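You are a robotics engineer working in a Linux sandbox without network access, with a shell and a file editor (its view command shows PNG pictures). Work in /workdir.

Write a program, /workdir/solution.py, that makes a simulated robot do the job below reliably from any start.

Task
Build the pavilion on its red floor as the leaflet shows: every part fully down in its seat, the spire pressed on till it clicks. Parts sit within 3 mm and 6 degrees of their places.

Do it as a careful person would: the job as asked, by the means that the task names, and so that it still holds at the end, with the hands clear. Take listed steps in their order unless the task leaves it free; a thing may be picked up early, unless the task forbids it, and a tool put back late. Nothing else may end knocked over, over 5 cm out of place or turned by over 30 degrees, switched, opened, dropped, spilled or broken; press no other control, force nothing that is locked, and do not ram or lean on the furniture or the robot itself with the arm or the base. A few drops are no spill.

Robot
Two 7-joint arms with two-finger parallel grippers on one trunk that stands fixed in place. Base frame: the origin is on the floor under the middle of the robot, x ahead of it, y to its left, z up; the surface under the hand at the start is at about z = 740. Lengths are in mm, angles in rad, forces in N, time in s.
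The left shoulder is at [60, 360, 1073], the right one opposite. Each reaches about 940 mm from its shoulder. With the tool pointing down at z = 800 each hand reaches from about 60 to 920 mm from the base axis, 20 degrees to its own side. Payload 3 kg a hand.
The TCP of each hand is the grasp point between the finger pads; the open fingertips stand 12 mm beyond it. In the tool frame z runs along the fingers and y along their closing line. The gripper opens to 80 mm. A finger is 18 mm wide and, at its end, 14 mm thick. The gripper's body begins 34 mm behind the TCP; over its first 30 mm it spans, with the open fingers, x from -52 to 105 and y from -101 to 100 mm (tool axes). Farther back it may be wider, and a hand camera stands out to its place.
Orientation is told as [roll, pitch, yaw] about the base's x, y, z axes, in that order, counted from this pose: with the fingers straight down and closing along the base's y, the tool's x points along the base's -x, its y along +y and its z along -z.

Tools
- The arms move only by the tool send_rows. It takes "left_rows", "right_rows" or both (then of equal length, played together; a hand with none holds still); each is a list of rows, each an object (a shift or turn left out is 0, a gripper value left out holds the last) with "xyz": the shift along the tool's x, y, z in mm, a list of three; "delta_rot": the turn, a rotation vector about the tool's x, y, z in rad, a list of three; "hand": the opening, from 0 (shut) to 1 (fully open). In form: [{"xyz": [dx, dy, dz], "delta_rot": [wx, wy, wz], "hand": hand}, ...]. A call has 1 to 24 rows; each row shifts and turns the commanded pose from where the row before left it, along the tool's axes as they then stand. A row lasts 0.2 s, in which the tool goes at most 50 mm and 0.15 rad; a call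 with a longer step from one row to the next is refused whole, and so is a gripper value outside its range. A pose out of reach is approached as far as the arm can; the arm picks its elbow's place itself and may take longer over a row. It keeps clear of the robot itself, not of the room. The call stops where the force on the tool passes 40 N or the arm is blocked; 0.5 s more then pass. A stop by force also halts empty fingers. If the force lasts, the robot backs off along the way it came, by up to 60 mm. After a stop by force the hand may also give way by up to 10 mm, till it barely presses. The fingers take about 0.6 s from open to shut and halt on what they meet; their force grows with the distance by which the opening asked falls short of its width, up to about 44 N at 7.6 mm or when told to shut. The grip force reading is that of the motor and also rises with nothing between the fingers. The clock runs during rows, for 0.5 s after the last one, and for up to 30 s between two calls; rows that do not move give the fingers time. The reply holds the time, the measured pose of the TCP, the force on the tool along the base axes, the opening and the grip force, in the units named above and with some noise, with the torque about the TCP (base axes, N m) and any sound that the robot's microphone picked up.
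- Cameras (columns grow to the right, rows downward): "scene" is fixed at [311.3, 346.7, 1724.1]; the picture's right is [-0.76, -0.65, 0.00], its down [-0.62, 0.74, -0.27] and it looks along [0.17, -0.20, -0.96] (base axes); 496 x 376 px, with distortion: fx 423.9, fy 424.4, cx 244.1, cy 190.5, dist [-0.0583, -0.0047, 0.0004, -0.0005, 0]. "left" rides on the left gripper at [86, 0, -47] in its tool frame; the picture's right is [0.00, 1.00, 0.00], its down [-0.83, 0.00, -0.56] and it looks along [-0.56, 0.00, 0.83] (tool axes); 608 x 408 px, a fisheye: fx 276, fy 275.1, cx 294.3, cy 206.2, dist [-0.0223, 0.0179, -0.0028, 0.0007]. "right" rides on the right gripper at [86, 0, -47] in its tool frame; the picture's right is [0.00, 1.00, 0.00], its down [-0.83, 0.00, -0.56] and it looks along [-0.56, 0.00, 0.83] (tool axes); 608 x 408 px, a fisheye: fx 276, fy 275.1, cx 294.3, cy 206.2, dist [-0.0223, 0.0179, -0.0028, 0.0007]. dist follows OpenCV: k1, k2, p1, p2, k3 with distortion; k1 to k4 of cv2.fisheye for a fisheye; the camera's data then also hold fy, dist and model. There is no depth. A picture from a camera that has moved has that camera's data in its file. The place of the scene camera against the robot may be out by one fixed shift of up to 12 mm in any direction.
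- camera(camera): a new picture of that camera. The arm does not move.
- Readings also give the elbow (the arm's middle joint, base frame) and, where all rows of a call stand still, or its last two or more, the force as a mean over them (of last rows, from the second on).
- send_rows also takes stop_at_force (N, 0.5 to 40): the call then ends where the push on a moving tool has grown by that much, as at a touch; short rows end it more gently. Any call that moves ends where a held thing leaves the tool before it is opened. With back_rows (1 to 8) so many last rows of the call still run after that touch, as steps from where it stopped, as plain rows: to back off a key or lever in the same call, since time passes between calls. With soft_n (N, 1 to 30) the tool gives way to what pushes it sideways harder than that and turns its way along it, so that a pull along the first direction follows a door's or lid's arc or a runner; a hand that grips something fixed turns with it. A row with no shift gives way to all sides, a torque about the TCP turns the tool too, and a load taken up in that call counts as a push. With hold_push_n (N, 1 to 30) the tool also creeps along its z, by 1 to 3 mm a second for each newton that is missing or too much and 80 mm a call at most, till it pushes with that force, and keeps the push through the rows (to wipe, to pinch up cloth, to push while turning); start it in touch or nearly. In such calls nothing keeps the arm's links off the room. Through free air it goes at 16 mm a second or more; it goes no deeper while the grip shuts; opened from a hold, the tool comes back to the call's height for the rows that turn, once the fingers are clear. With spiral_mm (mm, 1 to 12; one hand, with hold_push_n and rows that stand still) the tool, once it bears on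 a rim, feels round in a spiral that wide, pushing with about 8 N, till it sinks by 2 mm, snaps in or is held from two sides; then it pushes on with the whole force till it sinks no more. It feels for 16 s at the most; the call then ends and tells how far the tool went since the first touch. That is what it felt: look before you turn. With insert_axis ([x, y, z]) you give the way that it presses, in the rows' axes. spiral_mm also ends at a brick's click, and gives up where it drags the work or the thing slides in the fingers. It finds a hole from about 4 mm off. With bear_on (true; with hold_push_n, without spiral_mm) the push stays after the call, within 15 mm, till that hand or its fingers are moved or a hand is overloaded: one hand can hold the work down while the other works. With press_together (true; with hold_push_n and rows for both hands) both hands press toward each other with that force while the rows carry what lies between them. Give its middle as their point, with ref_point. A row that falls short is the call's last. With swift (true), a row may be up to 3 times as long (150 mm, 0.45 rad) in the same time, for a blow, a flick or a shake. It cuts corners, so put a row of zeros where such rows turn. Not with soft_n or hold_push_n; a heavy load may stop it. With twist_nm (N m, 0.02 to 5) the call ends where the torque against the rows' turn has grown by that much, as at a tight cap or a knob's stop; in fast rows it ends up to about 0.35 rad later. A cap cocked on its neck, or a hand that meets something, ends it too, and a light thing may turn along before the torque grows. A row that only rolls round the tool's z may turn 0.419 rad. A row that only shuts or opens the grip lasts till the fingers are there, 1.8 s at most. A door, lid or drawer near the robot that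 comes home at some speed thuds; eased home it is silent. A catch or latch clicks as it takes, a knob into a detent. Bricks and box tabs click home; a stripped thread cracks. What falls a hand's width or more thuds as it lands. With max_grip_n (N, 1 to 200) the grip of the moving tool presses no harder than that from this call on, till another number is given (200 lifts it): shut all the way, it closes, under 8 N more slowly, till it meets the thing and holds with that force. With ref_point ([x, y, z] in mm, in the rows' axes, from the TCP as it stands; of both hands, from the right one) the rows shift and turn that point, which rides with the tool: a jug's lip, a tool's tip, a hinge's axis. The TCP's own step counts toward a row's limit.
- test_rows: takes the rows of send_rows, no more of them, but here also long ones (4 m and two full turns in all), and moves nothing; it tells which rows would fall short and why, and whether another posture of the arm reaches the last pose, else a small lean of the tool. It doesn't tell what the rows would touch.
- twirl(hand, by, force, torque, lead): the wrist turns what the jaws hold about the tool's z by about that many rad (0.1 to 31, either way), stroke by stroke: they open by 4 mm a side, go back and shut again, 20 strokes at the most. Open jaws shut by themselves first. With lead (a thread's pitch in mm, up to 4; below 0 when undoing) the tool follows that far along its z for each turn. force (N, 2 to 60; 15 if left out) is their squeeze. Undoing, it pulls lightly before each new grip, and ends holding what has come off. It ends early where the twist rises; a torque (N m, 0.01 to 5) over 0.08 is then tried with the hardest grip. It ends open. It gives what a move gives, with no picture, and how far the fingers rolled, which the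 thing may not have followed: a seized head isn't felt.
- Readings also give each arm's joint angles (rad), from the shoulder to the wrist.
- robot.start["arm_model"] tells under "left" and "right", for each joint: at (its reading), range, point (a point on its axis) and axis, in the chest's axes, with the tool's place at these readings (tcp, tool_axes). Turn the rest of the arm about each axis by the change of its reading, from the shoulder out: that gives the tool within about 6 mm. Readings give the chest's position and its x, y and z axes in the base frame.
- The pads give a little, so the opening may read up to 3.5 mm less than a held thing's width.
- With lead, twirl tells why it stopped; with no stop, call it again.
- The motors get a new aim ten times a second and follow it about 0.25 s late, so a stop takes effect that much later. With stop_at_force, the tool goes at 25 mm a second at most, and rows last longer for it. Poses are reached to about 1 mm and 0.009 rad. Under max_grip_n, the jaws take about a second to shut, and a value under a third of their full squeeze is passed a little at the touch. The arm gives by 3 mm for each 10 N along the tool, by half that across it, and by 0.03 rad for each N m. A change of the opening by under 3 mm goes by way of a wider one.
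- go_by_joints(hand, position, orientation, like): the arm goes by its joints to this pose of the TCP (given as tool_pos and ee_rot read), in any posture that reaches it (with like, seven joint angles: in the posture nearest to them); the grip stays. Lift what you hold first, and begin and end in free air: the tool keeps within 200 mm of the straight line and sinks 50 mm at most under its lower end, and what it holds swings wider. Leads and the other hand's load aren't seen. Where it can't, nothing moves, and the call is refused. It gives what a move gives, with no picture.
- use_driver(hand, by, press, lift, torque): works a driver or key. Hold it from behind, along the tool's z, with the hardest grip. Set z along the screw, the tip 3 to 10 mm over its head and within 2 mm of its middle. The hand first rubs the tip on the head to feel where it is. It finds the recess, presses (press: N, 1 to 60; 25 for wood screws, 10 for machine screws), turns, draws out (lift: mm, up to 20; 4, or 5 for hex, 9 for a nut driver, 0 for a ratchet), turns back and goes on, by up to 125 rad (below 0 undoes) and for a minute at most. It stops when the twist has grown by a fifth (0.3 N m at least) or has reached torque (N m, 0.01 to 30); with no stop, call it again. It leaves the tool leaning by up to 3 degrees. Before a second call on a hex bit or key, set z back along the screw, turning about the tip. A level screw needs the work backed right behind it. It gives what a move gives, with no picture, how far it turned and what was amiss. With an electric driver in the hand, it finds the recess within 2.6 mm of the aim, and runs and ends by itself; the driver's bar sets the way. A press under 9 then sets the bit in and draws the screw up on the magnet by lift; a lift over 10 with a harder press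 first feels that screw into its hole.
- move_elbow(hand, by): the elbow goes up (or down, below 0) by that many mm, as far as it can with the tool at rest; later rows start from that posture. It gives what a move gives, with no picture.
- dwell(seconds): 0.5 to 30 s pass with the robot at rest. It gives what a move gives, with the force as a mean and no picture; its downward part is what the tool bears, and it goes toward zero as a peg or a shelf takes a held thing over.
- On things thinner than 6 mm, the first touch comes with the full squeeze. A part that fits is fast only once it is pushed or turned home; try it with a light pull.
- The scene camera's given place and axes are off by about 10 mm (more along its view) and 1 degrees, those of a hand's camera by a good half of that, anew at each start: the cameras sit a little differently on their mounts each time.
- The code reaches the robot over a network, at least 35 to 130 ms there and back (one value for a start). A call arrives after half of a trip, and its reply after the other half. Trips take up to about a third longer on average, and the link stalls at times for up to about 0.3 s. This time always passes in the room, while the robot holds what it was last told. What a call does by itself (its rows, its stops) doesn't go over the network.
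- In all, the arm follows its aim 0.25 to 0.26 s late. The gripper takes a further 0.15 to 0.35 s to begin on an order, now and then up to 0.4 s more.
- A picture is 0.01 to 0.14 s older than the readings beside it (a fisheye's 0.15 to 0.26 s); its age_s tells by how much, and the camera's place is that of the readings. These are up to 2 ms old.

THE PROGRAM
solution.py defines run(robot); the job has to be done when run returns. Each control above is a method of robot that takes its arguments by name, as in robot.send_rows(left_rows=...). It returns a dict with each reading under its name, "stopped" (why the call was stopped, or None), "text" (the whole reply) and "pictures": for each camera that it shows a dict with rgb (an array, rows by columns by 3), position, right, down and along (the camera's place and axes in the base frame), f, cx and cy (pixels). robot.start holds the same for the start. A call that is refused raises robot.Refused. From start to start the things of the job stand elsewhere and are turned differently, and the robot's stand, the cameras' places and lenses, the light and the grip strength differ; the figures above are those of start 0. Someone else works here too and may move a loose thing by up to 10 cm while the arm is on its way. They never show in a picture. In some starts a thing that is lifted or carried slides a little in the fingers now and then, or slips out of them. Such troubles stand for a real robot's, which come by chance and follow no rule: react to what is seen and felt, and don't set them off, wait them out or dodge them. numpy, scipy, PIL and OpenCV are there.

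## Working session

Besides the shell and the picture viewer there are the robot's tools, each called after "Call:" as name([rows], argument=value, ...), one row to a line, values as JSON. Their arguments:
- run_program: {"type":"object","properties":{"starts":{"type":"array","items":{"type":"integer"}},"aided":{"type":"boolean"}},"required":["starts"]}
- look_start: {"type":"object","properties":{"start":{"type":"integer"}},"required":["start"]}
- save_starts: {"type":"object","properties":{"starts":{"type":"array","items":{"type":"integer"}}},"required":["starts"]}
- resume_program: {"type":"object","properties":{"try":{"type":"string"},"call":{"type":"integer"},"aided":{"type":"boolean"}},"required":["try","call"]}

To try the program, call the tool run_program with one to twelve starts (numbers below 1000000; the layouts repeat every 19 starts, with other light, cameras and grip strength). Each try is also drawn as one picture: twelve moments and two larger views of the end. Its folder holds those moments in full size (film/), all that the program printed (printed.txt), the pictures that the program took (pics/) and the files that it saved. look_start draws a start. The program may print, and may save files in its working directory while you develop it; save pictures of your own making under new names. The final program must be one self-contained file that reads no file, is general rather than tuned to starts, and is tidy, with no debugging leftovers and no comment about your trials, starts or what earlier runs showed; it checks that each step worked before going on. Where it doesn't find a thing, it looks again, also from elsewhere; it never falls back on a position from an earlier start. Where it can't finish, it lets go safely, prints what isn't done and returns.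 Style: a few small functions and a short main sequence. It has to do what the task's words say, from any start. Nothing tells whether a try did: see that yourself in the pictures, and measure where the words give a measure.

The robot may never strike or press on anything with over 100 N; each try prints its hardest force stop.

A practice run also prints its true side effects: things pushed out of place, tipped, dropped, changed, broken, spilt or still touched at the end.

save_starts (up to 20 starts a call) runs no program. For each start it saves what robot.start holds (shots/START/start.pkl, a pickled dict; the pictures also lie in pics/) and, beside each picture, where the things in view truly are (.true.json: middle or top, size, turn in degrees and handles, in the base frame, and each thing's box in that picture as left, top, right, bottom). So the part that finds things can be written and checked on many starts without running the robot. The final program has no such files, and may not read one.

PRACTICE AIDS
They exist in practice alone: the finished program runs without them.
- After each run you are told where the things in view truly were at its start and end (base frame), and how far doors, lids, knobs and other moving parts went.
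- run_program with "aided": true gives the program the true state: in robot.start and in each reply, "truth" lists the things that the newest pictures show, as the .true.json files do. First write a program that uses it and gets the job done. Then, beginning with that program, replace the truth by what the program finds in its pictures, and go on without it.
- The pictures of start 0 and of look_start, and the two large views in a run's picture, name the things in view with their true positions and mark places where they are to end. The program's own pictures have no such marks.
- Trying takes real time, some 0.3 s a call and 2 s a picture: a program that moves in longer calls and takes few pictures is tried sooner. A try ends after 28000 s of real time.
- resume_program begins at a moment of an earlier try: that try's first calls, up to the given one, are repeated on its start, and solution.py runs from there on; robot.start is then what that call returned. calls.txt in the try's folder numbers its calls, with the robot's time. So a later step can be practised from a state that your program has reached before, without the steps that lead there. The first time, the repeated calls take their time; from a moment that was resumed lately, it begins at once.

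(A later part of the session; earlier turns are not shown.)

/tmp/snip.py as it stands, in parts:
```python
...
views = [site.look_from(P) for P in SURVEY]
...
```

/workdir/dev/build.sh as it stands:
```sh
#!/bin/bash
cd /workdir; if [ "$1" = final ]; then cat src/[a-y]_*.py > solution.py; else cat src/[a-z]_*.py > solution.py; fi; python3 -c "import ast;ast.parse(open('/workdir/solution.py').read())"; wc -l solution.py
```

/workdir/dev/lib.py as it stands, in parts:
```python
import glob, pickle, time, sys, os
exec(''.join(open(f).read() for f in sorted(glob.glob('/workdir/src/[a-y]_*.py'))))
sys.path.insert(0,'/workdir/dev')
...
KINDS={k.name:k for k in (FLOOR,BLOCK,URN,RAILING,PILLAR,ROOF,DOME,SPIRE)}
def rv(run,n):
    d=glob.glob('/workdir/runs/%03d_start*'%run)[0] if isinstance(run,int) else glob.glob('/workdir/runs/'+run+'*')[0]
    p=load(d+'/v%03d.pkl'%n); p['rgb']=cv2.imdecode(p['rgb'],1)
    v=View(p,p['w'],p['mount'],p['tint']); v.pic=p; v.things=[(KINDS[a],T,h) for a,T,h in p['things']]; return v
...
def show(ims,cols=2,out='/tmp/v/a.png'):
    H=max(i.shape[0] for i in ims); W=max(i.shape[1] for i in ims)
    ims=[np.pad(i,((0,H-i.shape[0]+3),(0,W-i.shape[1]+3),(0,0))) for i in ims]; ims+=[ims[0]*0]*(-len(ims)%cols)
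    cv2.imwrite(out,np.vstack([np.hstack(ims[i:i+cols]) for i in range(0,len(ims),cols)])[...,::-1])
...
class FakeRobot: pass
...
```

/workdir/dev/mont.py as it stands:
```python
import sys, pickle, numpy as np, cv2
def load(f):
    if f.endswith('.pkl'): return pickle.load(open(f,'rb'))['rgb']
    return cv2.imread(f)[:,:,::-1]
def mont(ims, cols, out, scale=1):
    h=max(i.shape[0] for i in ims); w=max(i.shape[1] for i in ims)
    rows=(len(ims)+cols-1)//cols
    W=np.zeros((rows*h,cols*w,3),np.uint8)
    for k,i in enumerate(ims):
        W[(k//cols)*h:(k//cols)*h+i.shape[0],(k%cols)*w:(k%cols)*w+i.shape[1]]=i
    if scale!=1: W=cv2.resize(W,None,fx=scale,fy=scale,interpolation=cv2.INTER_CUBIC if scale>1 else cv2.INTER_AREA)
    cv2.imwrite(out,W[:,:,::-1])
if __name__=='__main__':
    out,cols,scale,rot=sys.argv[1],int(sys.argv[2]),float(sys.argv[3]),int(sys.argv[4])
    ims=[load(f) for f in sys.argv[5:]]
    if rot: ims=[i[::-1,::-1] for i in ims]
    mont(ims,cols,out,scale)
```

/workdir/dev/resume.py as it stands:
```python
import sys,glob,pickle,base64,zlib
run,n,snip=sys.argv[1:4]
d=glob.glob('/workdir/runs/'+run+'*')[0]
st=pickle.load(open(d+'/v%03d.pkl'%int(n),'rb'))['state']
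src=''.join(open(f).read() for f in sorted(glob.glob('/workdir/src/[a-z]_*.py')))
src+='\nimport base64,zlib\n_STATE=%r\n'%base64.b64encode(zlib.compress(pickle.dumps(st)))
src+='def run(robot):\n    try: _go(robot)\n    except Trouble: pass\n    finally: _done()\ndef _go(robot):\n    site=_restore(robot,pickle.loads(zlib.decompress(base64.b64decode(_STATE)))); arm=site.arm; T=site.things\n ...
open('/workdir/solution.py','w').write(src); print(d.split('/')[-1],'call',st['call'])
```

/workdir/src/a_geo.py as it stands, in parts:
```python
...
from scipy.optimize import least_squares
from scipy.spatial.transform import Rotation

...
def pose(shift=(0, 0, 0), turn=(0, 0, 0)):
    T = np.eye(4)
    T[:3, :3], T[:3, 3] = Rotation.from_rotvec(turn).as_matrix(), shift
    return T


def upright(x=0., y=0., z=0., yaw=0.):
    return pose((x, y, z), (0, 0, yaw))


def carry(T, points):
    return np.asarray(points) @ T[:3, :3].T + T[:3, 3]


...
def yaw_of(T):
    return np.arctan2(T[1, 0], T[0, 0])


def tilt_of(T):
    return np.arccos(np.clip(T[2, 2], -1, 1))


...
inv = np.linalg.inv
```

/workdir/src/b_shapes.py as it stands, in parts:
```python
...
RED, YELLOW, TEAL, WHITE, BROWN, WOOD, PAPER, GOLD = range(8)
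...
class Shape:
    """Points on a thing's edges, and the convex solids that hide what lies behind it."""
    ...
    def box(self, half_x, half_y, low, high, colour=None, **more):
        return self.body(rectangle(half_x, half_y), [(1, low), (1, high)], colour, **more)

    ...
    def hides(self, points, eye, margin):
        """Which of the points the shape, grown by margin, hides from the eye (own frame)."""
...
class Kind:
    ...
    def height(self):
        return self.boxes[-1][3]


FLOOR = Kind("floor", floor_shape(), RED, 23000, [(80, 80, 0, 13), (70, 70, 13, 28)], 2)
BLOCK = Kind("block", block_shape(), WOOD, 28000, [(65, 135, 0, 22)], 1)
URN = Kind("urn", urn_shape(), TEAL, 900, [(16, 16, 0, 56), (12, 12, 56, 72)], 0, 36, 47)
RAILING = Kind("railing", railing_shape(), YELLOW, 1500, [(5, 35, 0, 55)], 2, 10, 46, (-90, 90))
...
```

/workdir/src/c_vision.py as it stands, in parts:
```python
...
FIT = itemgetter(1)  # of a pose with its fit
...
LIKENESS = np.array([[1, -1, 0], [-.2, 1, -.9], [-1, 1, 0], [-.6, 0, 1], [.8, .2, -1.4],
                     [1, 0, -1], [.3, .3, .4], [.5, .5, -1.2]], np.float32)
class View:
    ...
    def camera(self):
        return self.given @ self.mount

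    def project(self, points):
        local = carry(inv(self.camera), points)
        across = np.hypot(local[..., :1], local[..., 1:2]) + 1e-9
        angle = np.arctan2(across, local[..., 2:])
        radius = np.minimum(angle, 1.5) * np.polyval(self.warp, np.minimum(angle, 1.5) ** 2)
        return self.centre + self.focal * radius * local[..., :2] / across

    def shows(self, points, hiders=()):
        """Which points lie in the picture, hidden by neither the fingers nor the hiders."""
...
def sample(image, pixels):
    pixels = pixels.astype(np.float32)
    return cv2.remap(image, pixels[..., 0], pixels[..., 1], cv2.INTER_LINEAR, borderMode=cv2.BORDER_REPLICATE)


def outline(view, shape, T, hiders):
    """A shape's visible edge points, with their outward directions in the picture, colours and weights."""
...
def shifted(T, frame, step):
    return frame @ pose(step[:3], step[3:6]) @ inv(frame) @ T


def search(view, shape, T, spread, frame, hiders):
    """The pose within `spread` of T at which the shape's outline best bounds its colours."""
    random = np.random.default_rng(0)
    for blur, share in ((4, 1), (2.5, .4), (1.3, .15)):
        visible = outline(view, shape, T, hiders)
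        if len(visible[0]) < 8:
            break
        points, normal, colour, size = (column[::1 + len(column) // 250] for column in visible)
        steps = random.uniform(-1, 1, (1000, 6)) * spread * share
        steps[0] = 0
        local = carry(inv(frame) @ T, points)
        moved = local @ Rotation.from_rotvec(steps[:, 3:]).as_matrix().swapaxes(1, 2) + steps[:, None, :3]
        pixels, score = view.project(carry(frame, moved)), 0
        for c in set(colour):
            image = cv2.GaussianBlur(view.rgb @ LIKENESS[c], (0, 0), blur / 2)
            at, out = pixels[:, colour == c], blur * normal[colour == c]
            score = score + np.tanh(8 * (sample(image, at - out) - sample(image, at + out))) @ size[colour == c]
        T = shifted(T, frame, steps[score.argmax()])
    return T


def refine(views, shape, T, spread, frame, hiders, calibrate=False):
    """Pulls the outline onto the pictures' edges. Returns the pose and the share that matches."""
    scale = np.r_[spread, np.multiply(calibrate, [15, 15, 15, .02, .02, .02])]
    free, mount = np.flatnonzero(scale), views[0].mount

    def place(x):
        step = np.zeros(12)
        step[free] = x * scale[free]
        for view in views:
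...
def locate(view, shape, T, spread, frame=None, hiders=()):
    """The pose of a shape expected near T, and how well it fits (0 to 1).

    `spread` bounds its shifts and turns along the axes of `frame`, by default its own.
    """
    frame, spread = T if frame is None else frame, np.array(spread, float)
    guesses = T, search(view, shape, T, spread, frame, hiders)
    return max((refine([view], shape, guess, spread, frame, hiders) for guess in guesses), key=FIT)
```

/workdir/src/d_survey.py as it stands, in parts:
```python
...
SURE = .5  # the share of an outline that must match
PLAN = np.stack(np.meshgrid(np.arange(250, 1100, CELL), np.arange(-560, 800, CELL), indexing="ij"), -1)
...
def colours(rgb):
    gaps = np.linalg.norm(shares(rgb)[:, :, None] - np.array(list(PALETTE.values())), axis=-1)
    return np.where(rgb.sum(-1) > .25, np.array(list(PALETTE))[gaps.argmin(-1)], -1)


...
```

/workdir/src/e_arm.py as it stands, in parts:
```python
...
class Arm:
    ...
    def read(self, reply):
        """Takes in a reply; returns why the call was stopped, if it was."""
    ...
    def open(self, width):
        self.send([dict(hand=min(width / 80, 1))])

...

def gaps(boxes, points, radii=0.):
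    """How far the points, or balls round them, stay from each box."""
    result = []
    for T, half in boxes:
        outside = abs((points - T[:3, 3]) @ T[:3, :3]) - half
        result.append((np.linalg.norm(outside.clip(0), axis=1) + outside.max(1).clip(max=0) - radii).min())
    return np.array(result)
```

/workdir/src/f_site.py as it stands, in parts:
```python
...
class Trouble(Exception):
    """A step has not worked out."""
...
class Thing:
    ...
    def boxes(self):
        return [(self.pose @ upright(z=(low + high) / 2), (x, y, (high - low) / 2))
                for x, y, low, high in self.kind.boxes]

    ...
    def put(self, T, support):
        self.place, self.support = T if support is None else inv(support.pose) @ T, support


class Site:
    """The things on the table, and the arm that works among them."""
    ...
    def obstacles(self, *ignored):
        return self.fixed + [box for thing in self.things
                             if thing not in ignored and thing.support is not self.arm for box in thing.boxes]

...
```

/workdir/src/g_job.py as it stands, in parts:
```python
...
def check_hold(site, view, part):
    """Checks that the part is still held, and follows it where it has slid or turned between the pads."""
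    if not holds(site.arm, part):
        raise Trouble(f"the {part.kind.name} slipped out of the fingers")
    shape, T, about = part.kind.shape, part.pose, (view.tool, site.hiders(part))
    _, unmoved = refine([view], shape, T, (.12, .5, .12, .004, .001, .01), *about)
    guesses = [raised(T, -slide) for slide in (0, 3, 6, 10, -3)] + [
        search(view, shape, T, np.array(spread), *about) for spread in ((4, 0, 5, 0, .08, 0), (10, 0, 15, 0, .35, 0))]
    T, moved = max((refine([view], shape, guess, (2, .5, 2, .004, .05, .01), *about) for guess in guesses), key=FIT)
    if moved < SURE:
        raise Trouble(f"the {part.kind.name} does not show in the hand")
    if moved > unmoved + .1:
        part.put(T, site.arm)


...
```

View /tmp/v/a.png

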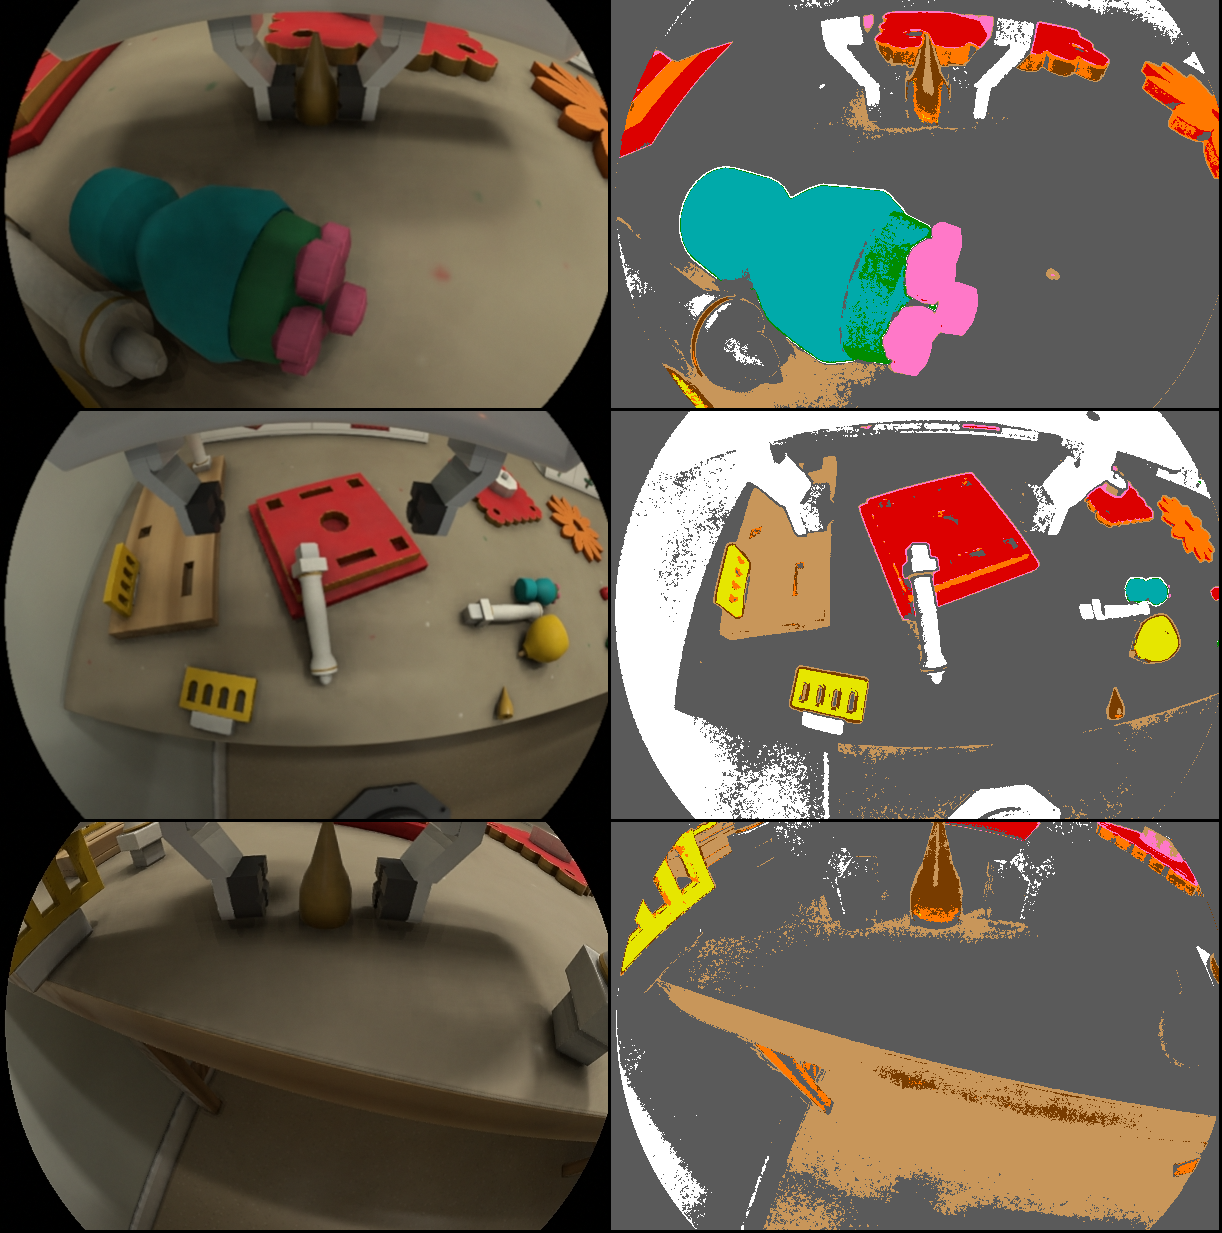

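```bash
cd /workdir; python3 - <<'E'
def sub(f,a,b):
    s=open(f).read(); assert s.count(a)==1,(f,a); open(f,'w').write(s.replace(a,b))
def between(f,a,b,new):
    s=open(f).read(); i=s.index(a); j=s.index(b,i); open(f,'w').write(s[:i]+new+s[j:])
between('src/c_vision.py','def search(','def refine(','''def search(views, shape, T, spread, frame, hiders, stages=((4, 1), (2.5, .4), (1.3, .15))):
    """The pose within `spread` of T at which the shape's outline best bounds its colours, and its score."""
    random = np.random.default_rng(0)
    for blur, share in stages:
        steps = random.uniform(-1, 1, (1000, 6)) * spread * share
        steps[0] = 0
        turns, score = Rotation.from_rotvec(steps[:, 3:]).as_matrix().swapaxes(1, 2), np.zeros(len(steps))
        for view in views:
            visible = outline(view, shape, T, hiders)
            if len(visible[0]) < 8:
                continue
            points, normal, colour, size = (column[::1 + len(column) * len(views) // 250] for column in visible)
            pixels = view.project(carry(frame, carry(inv(frame) @ T, points) @ turns + steps[:, None, :3]))
            for c in set(colour):
                image = cv2.GaussianBlur(view.rgb @ LIKENESS[c], (0, 0), blur / 2)
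                at, out = pixels[:, colour == c], blur * normal[colour == c]
                contrast = np.tanh(8 * (sample(image, at - out) - sample(image, at + out)))
                score += contrast @ size[colour == c] / size.sum()
        T = shifted(T, frame, steps[score.argmax()])
    return T, score.max()


''')
sub('src/c_vision.py','guesses = T, search(view, shape, T, spread, frame, hiders)','guesses = T, search([view], shape, T, spread, frame, hiders)[0]')
sub('src/c_vision.py','frame, spread = T if frame is None else frame, np.array(spread, float)','frame = T if frame is None else frame')
sub('src/g_job.py','search(view, shape, T, np.array(spread), *about) for','search([view], shape, T, spread, *about)[0] for')
open('src/d_survey.py','a').write('''def colour_spots(views, colour, size, table, alike, hiders):
    """Up to three places in space where the views agree on a colour that the `alike` boxes do not explain."""
    masks = [cv2.morphologyEx(np.uint8(colours(view.rgb) == colour), cv2.MORPH_OPEN, np.ones((3, 3))) for view in views]
    points, known = [], Shape()
    for T, (x, y, z) in alike:
        known.box(x + 4, y + 4, -z - 4, z + 4, at=T)
    for height in table + np.arange(5, 200, 6):
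        level = np.dstack([PLAN, np.full(PLAN.shape[:2], height)])
        coloured = [sample(mask, view.project(level)) > 0 for view, mask in zip(views, masks)]
        shared = sum(coloured) > 1
        level, votes = level[shared], 0
        for view, agrees in zip(views, coloured):
            eye = view.camera[:3, 3]
            behind = eye + (level - eye) * (table - eye[2]) / (height - eye[2])
            news = agrees[shared] & ~known.hides(behind, eye, 0)
            votes = votes + np.array([news, ~agrees[shared]])[:, None] * (np.arange(len(views)) == views.index(view))[:, None]
        maybe = votes[0].sum(0) > 1
        shown = np.array([view.shows(level[maybe], hiders) for view in views])
        points.append(level[maybe][(shown * (votes[0] - 2 * votes[1])[:, maybe]).sum(0) > 1])
    points, spots = np.vstack(points), []
    while len(points) > 5 and len(spots) < 3:
        tree = cKDTree(points)
        densest = points[tree.query_ball_point(points, size / 2, return_length=True).argmax()]
        near = np.linalg.norm(points - densest, axis=1) < size * .7
        spots.append(points[near].mean(0))
        points = points[~near]
    return spots


def postures(kind):
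    """Turns in which a dropped part may have come to rest."""
    standing = [upright(yaw=yaw) for yaw in (np.arange(0, 2 * np.pi / kind.turns, .4) if kind.turns else [0])]
    return standing + [upright(yaw=heading) @ pose(turn=(0, tilt, 0)) @ upright(yaw=spin)
                       for tilt in (.5, 1.1, 1.57, 2.05) for heading in np.arange(0, 6.2, .45)
                       for spin in ((0, np.pi / 2) if kind.turns == 2 else (0,))]


def fit_anyhow(views, kind, spot, hiders):
    """The pose of a part that stands, leans or lies at about a spot, and its fit."""
    edges, frame = kind.shape.edges, pose(spot)
    middle = pose(-edges[edges[:, -1] == kind.colour, :3].mean(0))
    spread = np.array([1, 1, 1, 0, 0, 0]) * (5 + kind.size / 10) + [0, 0, 0, .25, .25, .25]
    rough = [search(views, kind.shape, frame @ turn @ middle, spread, frame, hiders, [(4, 1)]) for turn in postures(kind)]
    fits = []
    for T, _ in sorted(rough, key=FIT)[-8:] + rough[:1]:
        T, _ = search(views, kind.shape, T, .7 * spread, frame, hiders)
        for _ in range(2):
            T, fit = refine(views, kind.shape, T, spread, frame, hiders)
        fits.append((T, fit))
    T, fit = max(fits, key=FIT)
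    level = upright(*T[:3, 3], yaw_of(T))
    level, level_fit = refine(views, kind.shape, level, (3, 3, 3, 0, 0, .1 * (kind.turns > 0)), level, hiders)
    return (level, level_fit) if tilt_of(T) < .3 and level_fit > fit - .05 else (T, fit)


''')
sub('src/a_geo.py','from scipy.spatial.transform','from scipy.spatial import cKDTree\nfrom scipy.spatial.transform')
sub('src/b_shapes.py','''        return self.boxes[-1][3]
''','''        return self.boxes[-1][3]

    @property
    def size(self):
        return max(self.height, 2 * self.boxes[0][1])
''')
E
cat > dev/t23.py <<'E'
exec(open('/workdir/dev/lib.py').read())
import re
run=sys.argv[1]
txt=open(glob.glob('/workdir/runs/'+run+'*')[0]+'/printed.txt').read()
rows=re.findall(r'(\w+) (\[.*?\]) (\S+) (\S+) \[.*?\] views from (\d+)',txt)
S=[rv(run,n) for n in (31,32,33,34)]; st=S[0].pic['state']
known=[(k,T) for k,T,h in S[0].things if T[0,3]<2000]
H=[(k.shape,T) for k,T in known]
for name,c,yaw,tilt,n in rows:
    kind=KINDS[name]; c=np.array(eval(c)); t0=time.time()
    alike=[b for k,T in known if k.colour==kind.colour for b in Thing(k,T).boxes]+(st['fixed'][1:] if kind.colour==WHITE else [])
    spots=colour_spots(S,kind.colour,kind.size,st['table'],alike,H); t1=time.time()
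    print(name,c,yaw,tilt,'spots',[s.round().astype(int).tolist() for s in spots],'%.0fs'%(t1-t0))
    s=min(spots,key=lambda s:np.linalg.norm(s-c))
    for V in (S,[rv(run,int(n)+k) for k in range(3)]):
        T,f=fit_anyhow(V,kind,s,H); print('   ',carry(T,(0,0,kind.height/2)),'tilt %.0f head %.0f yaw %.0f fit %.2f %.0fs'%(np.degrees(tilt_of(T)),np.degrees(np.arctan2(T[1,2],T[0,2])),np.degrees(yaw_of(T)),f,time.time()-t1),flush=True); t1=time.time()
E
export OMP_NUM_THREADS=1 OPENBLAS_NUM_THREADS=1; (python3 dev/t23.py 022 > /tmp/o1 2>&1 &  python3 dev/t23.py 023 > /tmp/o2 2>&1; wait); cat /tmp/o1 /tmp/o2
```

```text
pillar [551. 280. 803.] -100.0 0 spots [[319, 459, 792], [290, 333, 856], [354, 406, 893]] 16s
    [353.48 406.72 916.52] tilt 130 head 97 yaw -94 fit 0.11 7s
    [308.14 374.22 899.62] tilt 38 head 54 yaw 57 fit 0.29 4s
pillar [472.  60. 803.] -100.0 0 spots [[319, 459, 792], [290, 333, 856], [354, 406, 893]] 18s
    [271.25 315.41 880.74] tilt 123 head 132 yaw -66 fit 0.19 5s
    [285.91 320.84 855.68] tilt 22 head -8 yaw 36 fit 0.76 2s
railing [459. 260. 768.] -100.0 0 spots [[584, -126, 764]] 2s
    [ 572.92 -114.35  765.71] tilt 76 head -1 yaw 92 fit 0.25 7s
    [ 604.57 -123.51  754.76] tilt 21 head -126 yaw 15 fit 0.46 5s
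urn [465. -81. 776.] -123.0 0 spots [[455, -82, 756]] 2s
    [465.05 -80.82 775.86] tilt 0 head 0 yaw -8 fit 0.69 6s
    [465.08 -80.69 776.42] tilt 0 head 0 yaw 32 fit 0.77 5s
dome [ 588. -129.  770.] -88.0 0 spots [[584, -127, 763], [567, -107, 798]] 3s
    [ 598.89 -133.25  749.28] tilt 118 head -17 yaw -164 fit 0.85 6s
    [ 596.24 -131.23  746.78] tilt 141 head -11 yaw -155 fit 0.97 5s
spire [585.  18. 758.] 168.0 0 spots [[928, -485, 787], [965, 361, 800], [904, -450, 803]] 2s
    [960.54 360.76 807.37] tilt 42 head -173 yaw -178 fit 0.69 4s
    [963.39 361.43 799.47] tilt 117 head 155 yaw -25 fit 0.00 1s
pillar [570.  46. 752.] 92.0 90 spots [[316, 475, 797], [341, 410, 891], [388, 545, 768]] 26s
    [384.34 380.93 892.42] tilt 47 head -172 yaw 166 fit 0.14 7s
    [346.18 407.27 894.26] tilt 117 head 155 yaw -25 fit 0.00 1s
pillar [562. 269. 769.] 106.0 110 spots [[316, 475, 797], [341, 410, 891], [388, 545, 768]] 27s
    [384.34 380.93 892.42] tilt 47 head -172 yaw 166 fit 0.14 6s
    [313.54 390.54 901.05] tilt 37 head 87 yaw 4 fit 0.41 3s
railing [484. 360. 745.] 38.0 90 spots [[530, 5, 765], [502, 354, 755], [684, -538, 814]] 3s
    [484.2  359.47 744.36] tilt 89 head -7 yaw -28 fit 0.88 11s
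    [484.07 359.81 743.4 ] tilt 87 head -7 yaw -11 fit 0.95 10s
urn [597. -19. 757.] -13.0 87 spots [[594, -10, 766]] 3s
    [598.16 -19.53 754.76] tilt 87 head -93 yaw -19 fit 0.73 5s
    [597.8  -19.28 755.28] tilt 85 head -94 yaw -25 fit 0.93 5s
dome [527.  13. 760.] 176.0 122 spots [[531, 5, 765], [502, 354, 754], [677, -536, 816]] 3s
    [540.52   3.96 765.21] tilt 60 head 5 yaw 24 fit 0.59 6s
    [527.86  12.38 758.25] tilt 120 head 107 yaw -28 fit 0.96 6s
spire [471.  71. 746.] -118.0 106 spots [[986, -499, 754], [957, -468, 769], [931, -438, 784]] 3s
    [ 931.65 -449.83  791.19] tilt 69 head -56 yaw -55 fit 0.72 3s
    [ 929.51 -437.47  783.46] tilt 117 head 155 yaw -25 fit 0.00 1s
```

```bash
cd /workdir; cat > /tmp/s.py <<'E'
exec(open('/workdir/dev/lib.py').read())
ims=[]
COL={RED:(220,0,0),YELLOW:(230,230,0),TEAL:(0,170,170),WHITE:(255,255,255),BROWN:(120,60,0),WOOD:(200,150,90),-1:(90,90,90),-2:(255,120,0),-3:(0,140,0),-4:(255,120,200)}
for r,n in (('022',31),('022',32),('022',34)):
    v=rv(r,n); ims.append(v.pic['rgb'][::-1,::-1]); c=colours(v.rgb); im=np.zeros_like(v.pic['rgb'])
    for k,x in COL.items(): im[c==k]=x
    ims.append(im[::-1,::-1])
show(ims,2)
E
python3 /tmp/s.py
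```

```text
(no output)
```

View /tmp/v/a.png

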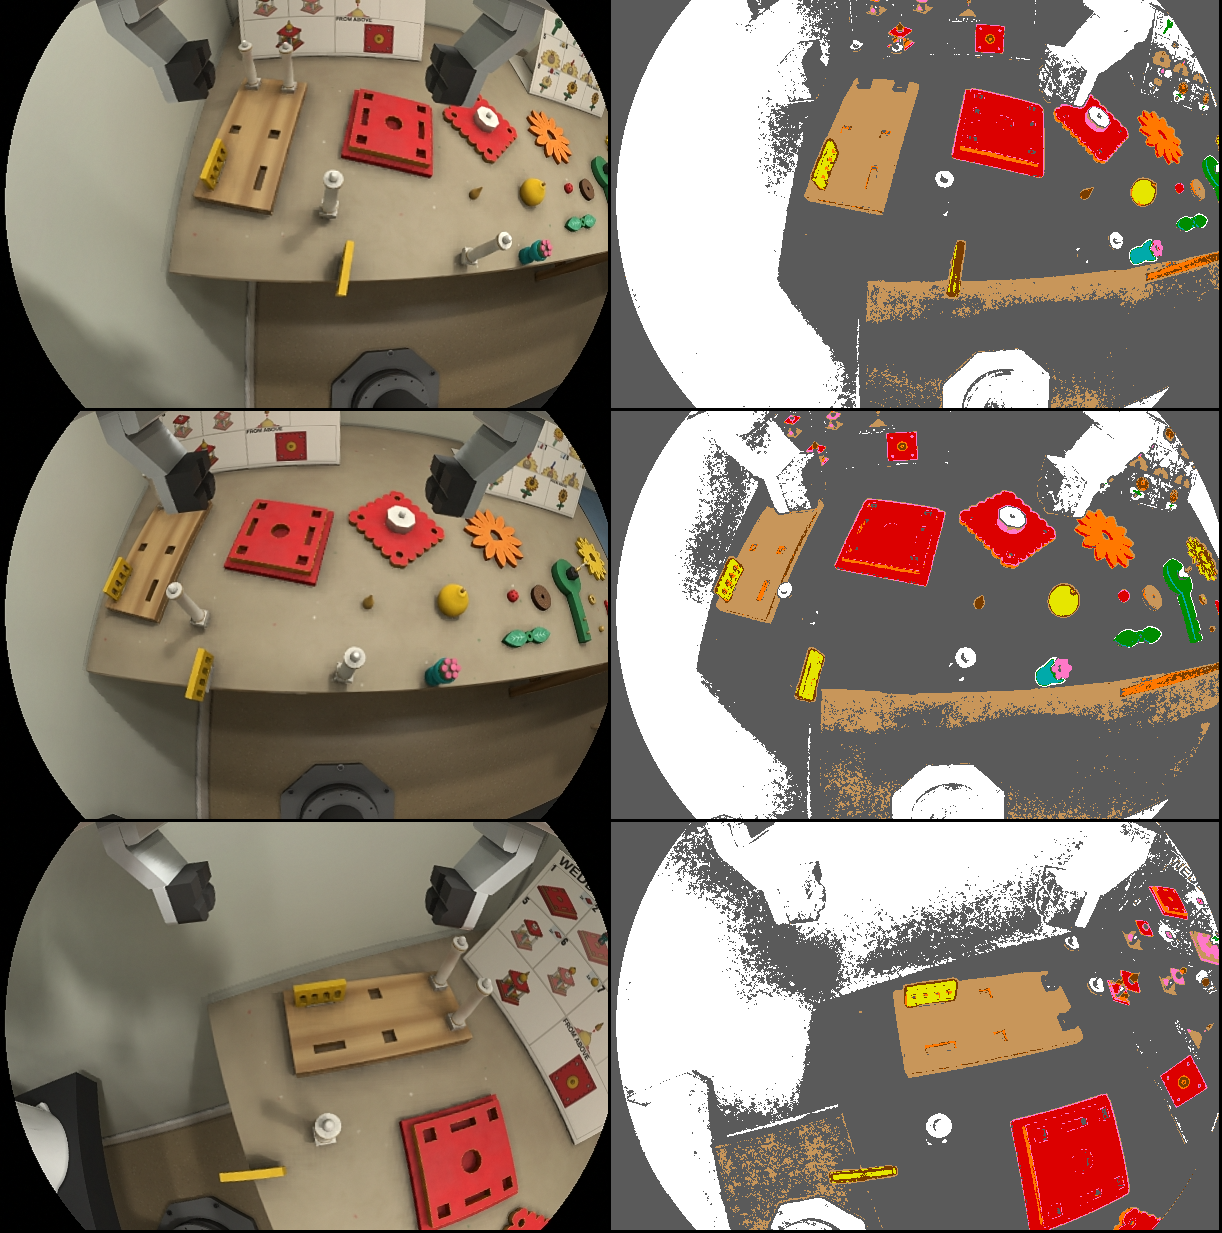

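```bash
cd /workdir; python3 - <<'E'
def sub(f,a,b):
    s=open(f).read(); assert s.count(a)==1,(f,a); open(f,'w').write(s.replace(a,b))
def between(f,a,b,new):
    s=open(f).read(); i=s.index(a); j=s.index(b,i) if b else len(s); open(f,'w').write(s[:i]+new+s[j:])
between('src/d_survey.py','def colour_spots(',None,'')
open('src/fa_seek.py','w').write('''# ---------------------------------------------------------------- finding a lost part


def colour_spots(site, views, part, points):
    """Clusters of the points at which the views agree on the part's colour and no known thing explains it."""
    kind, alike, votes = part.kind, Shape(), []
    for T, (x, y, z) in site.fixed[1:] * (kind.colour == WHITE) + [
            box for thing in site.things if thing is not part and thing.kind.colour == kind.colour
            for box in thing.boxes]:
        alike.box(x + 3, y + 3, -z - 3, z + 3, at=T)
    for view in views:
        mask = cv2.medianBlur(np.uint8(colours(view.rgb) == kind.colour), 3)
        votes.append(sample(cv2.dilate(mask, np.ones((3, 3))), view.project(points)) > 0)
    shared = sum(votes) > 1
    points, votes = points[shared], np.where(np.array(votes)[:, shared], 1, -1)
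    for view, vote in zip(views, votes):
        eye = view.camera[:3, 3]
        behind = eye + (points - eye) * (site.table - eye[2]) / (points[:, 2:] - eye[2])
        vote *= view.shows(points, site.hiders(part)) & ~(alike.hides(behind, eye, 0) & (vote > 0))
    free = np.all([depths(box, points) > 4 for box in site.obstacles(part)], 0)
    weights, spots = free * (votes.sum(0) - 1).clip(0) ** 2, []
    points, weights = points[weights > 0], weights[weights > 0]
    while len(points) > 3 and len(spots) < 4:
        density = [weights[near].sum() for near in cKDTree(points).query_ball_point(points, 10)]
        near = np.linalg.norm(points - points[np.argmax(density)], axis=1) < kind.size * .8
        spots.append(np.average(points[near], 0, weights[near]))
        points, weights = points[~near], weights[~near]
    return spots


def standing_fits(site, views, part, spot):
    """Fits of the part upright on each level that lies under a spot."""
    kind, hiders, fits = part.kind, site.hiders(part), []
    spread = (20, 20, 0, 0, 0, .2 * (kind.turns > 0))
    levels = {T[2, 3] + half[2] for T, half in site.obstacles(part)[len(site.fixed):]
              if min(half[:2]) > 20 and depths((T, half), np.array([(*spot[:2], T[2, 3])]))[0] < 15}
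    for level, yaw in product(levels | {site.table}, np.arange(0, 2 * np.pi / (kind.turns or 24), .4)):
        guess = upright(*spot[:2], level, yaw)
        T, _ = search(views, kind.shape, guess, spread, guess, hiders)
        fits.append(refine(views, kind.shape, T, spread, T, hiders))
    return fits


def toppled_fits(site, views, part, spot):
    """Fits of the part as it leans or lies at about a spot."""
    kind, frame, hiders, fits = part.kind, pose(spot), site.hiders(part), []
    middle = pose(-kind.shape.edges[kind.shape.edges[:, -1] == kind.colour, :3].mean(0))
    spread = np.r_[[7 + kind.size / 10] * 3, .25, .25, .25]
    guesses = [frame @ upright(yaw=heading) @ pose(turn=(0, tilt, 0)) @ upright(yaw=spin) @ middle
               for tilt, heading in product((.4, 1, 1.57, 2.05), np.arange(0, 6.2, .45))
               for spin in (0, np.pi / 2)[:1 + (kind is RAILING)]]
    rough = [search(views, kind.shape, guess, spread, frame, hiders, [(4, 1)]) for guess in guesses]
    for T, _ in sorted(rough, key=FIT)[-10:]:
        T, _ = search(views, kind.shape, T, .7 * spread, frame, hiders)
        T, _ = refine(views, kind.shape, T, spread, frame, hiders)
        T, fit = refine(views, kind.shape, T, spread, frame, hiders)
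        points = carry(T, kind.shape.edges[:, :3])
        if points[:, 2].min() > site.table - 3 and gaps(site.obstacles(part), points).min() < 8:
            fits.append((T, fit - .08))
    return fits


def seek(site, part, views, likely):
    """Finds a part that was dropped or moved, at one of its likely poses or anywhere near the hand's way."""
    def at_likely(views):
        return [refine(views, part.kind.shape, T, (2, 2, 0, 0, 0, .03), T, site.hiders(part)) for T in likely]

    way = np.linspace(part.pose[:2, 3], site.lost_at, 20)
    aside = cKDTree(way).query(PLAN)[0]
    for reach in (130, 350):
        area = PLAN[aside < reach]
        points = np.array([np.c_[area, np.full(len(area), site.table + z)] for z in range(5, 200, 5)]).swapaxes(0, 1)
        spots = [carry(T, (0, 0, part.kind.height / 2)) for T, fit in at_likely(views) if fit > SURE]
        for spot in spots + colour_spots(site, views, part, points):
            close = site.look_round(spot)
            fits = at_likely(close) + standing_fits(site, close, part, spot) + toppled_fits(site, close, part, spot)
            T, fit = max(fits, key=FIT)
            if fit > SURE + .1:
                return part.put(T, None)
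    raise Trouble(f"the {part.kind.name} is not to be found")


''')
between('src/e_arm.py','def gaps(',None,'''def depths(box, points):
    """How far each point lies outside a box; below 0 it lies inside."""
    T, half = box
    outside = abs((points - T[:3, 3]) @ T[:3, :3]) - half
    return np.linalg.norm(outside.clip(0), axis=1) + outside.max(1).clip(max=0)


def gaps(boxes, points, radii=0.):
    """How far the points, or balls round them, stay from each box."""
    return np.array([(depths(box, points) - radii).min() for box in boxes])


''')
E
sed -i 's#src/\[a-y\]_\*.py#src/[a-y]*_*.py#; s#src/\[a-z\]_\*.py#src/[a-z]*_*.py#' dev/build.sh dev/lib.py dev/resume.py; git init -q . 2>/dev/null; mv src/g_job.py src/h_job.py; mv src/fa_seek.py src/g_seek.py; rm -rf .git
cat >> dev/lib.py <<'E'
def site_of(v):
    st=v.pic['state']; r=FakeRobot(); r.start=st['start']; s=Site(r); s.table,s.fixed,s.arm.mount,s.arm.tint=st['table'],st['fixed'],st['mount'],st['tint']
    for t,(name,place,sup) in zip(s.things,st['things']): t.place,t.support=place,s.arm if sup=='arm' else None if sup is None else s.things[sup]
    for t,x in zip(s.things,st['seen']): t.first=x[1]
    s.arm.pose=v.tool; return s
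E
cat > dev/t23.py <<'E'
exec(open('/workdir/dev/lib.py').read())
run=sys.argv[1]
txt=open(glob.glob('/workdir/runs/'+run+'*')[0]+'/printed.txt').read()
rows=re.findall(r'(\w+) (\[.*?\]) (\S+) (\S+) \[.*?\] views from (\d+)',txt)
S=[rv(run,n) for n in (31,32,33,34)]; site=site_of(S[0])
for name,c,yaw,tilt,n in rows:
    kind=KINDS[name]; c=np.array(eval(c)); t0=time.time(); part=[t for t in site.things if t.kind is kind and t.pose[0,3]>2000][0]
    area=PLAN[cKDTree(np.linspace(part.first[:2,3],c[:2],20)).query(PLAN)[0]<130]
    points = np.array([np.c_[area, np.full(len(area), site.table + z)] for z in range(5, 200, 5)]).swapaxes(0, 1)
    spots=colour_spots(site,S,part,points); t1=time.time()
    print(name,c,yaw,tilt,'spots',[s.round().astype(int).tolist() for s in spots],'%.0fs'%(t1-t0))
    if not spots: continue
    s=min(spots,key=lambda s:np.linalg.norm(s-c)); V=[rv(run,int(n)+k) for k in range(3)]
    for fn in (standing_fits,toppled_fits):
        T,f=max(fn(site,V,part,s),key=FIT,default=(np.eye(4),0)); print('   ',carry(T,(0,0,kind.height/2)),'tilt %.0f head %.0f yaw %.0f fit %.2f %.0fs'%(np.degrees(tilt_of(T)),np.degrees(np.arctan2(T[1,2],T[0,2])),np.degrees(yaw_of(T)),f,time.time()-t1),flush=True); t1=time.time()
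E
export OMP_NUM_THREADS=1 OPENBLAS_NUM_THREADS=1; (python3 dev/t23.py 022 > /tmp/o1 2>&1 &  python3 dev/t23.py 023 > /tmp/o2 2>&1; wait); cat /tmp/o1 /tmp/o2
```

```text
pillar [551. 280. 803.] -100.0 0 spots [[552, 279, 854], [623, 525, 757], [785, 521, 757]] 11s
    [551.37 279.35 802.32] tilt 0 head 0 yaw 80 fit 0.76 2s
    [ 0.  0. 63.] tilt 0 head 0 yaw 0 fit 0.00 10s
pillar [472.  60. 803.] -100.0 0 spots [[552, 279, 854], [472, 59, 852], [624, 525, 756], [785, 521, 757]] 10s
    [472.24  59.41 802.32] tilt 0 head 0 yaw -10 fit 0.74 2s
    [ 0.  0. 63.] tilt 0 head 0 yaw 0 fit 0.00 10s
railing [459. 260. 768.] -100.0 0 spots [[450, 262, 773], [488, 255, 759]] 2s
    [458.81 259.87 766.82] tilt 0 head 0 yaw 80 fit 0.95 2s
    [ 0.   0.  27.5] tilt 0 head 0 yaw 0 fit 0.00 12s
urn [465. -81. 776.] -123.0 0 spots [[454, -81, 764]] 1s
    [465.23 -80.77 775.32] tilt 0 head 0 yaw 0 fit 0.74 0s
    [465.09 -80.7  776.34] tilt 0 head 138 yaw -37 fit 0.71 5s
dome [ 588. -129.  770.] -88.0 0 spots [[581, -124, 767], [606, -141, 749]] 1s
    [ 588.07 -129.74  769.32] tilt 0 head 0 yaw 0 fit 0.79 0s
    [ 0.  0. 30.] tilt 0 head 0 yaw 0 fit 0.00 7s
spire [585.  18. 758.] 168.0 0 spots [[469, 259, 795], [583, 18, 753], [476, 255, 754], [440, 257, 762]] 1s
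    [584.66  17.85 757.32] tilt 0 head 0 yaw 0 fit 0.91 0s
    [584.59  17.84 756.68] tilt 1 head 173 yaw 19 fit 0.86 5s
pillar [570.  46. 752.] 92.0 90 spots [[564, 267, 772], [566, 47, 775], [633, 573, 755], [745, 571, 755]] 20s
    [570.76  65.43 801.37] tilt 0 head 0 yaw 76 fit 0.20 1s
    [570.21  45.3  750.73] tilt 91 head -88 yaw 105 fit 0.74 11s
pillar [562. 269. 769.] 106.0 110 spots [[564, 267, 772], [464, 351, 758], [633, 573, 755], [745, 571, 755]] 19s
    [578.15 270.31 814.37] tilt 0 head 0 yaw -5 fit 0.19 3s
    [562.6  267.92 767.56] tilt 111 head -171 yaw 62 fit 0.80 10s
railing [484. 360. 745.] 38.0 90 spots [[495, 355, 758], [487, 329, 795]] 2s
    [476.86 360.89 765.87] tilt 0 head 0 yaw -7 fit 0.28 2s
    [484.06 359.81 743.4 ] tilt 87 head -7 yaw -11 fit 0.88 10s
urn [597. -19. 757.] -13.0 87 spots [[591, -9, 770], [611, -18, 746]] 1s
    [598.21 -22.91 774.37] tilt 0 head 0 yaw 0 fit 0.21 0s
    [597.8  -19.28 755.28] tilt 85 head -94 yaw -25 fit 0.85 5s
dome [527.  13. 760.] 176.0 122 spots [[495, 341, 762], [530, 5, 766], [487, 329, 800], [559, -4, 746]] 1s
    [533.35   3.93 768.37] tilt 0 head 0 yaw 0 fit 0.29 0s
    [527.85  12.38 758.26] tilt 120 head 107 yaw -28 fit 0.88 6s
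spire [471.  71. 746.] -118.0 106 spots [[467, 72, 748], [513, 21, 751], [552, 15, 771], [556, -12, 760]] 1s
    [461.79  73.93 756.37] tilt 0 head 0 yaw 0 fit 0.54 0s
    [471.86  70.42 743.76] tilt 106 head -18 yaw -163 fit 0.85 6s
```

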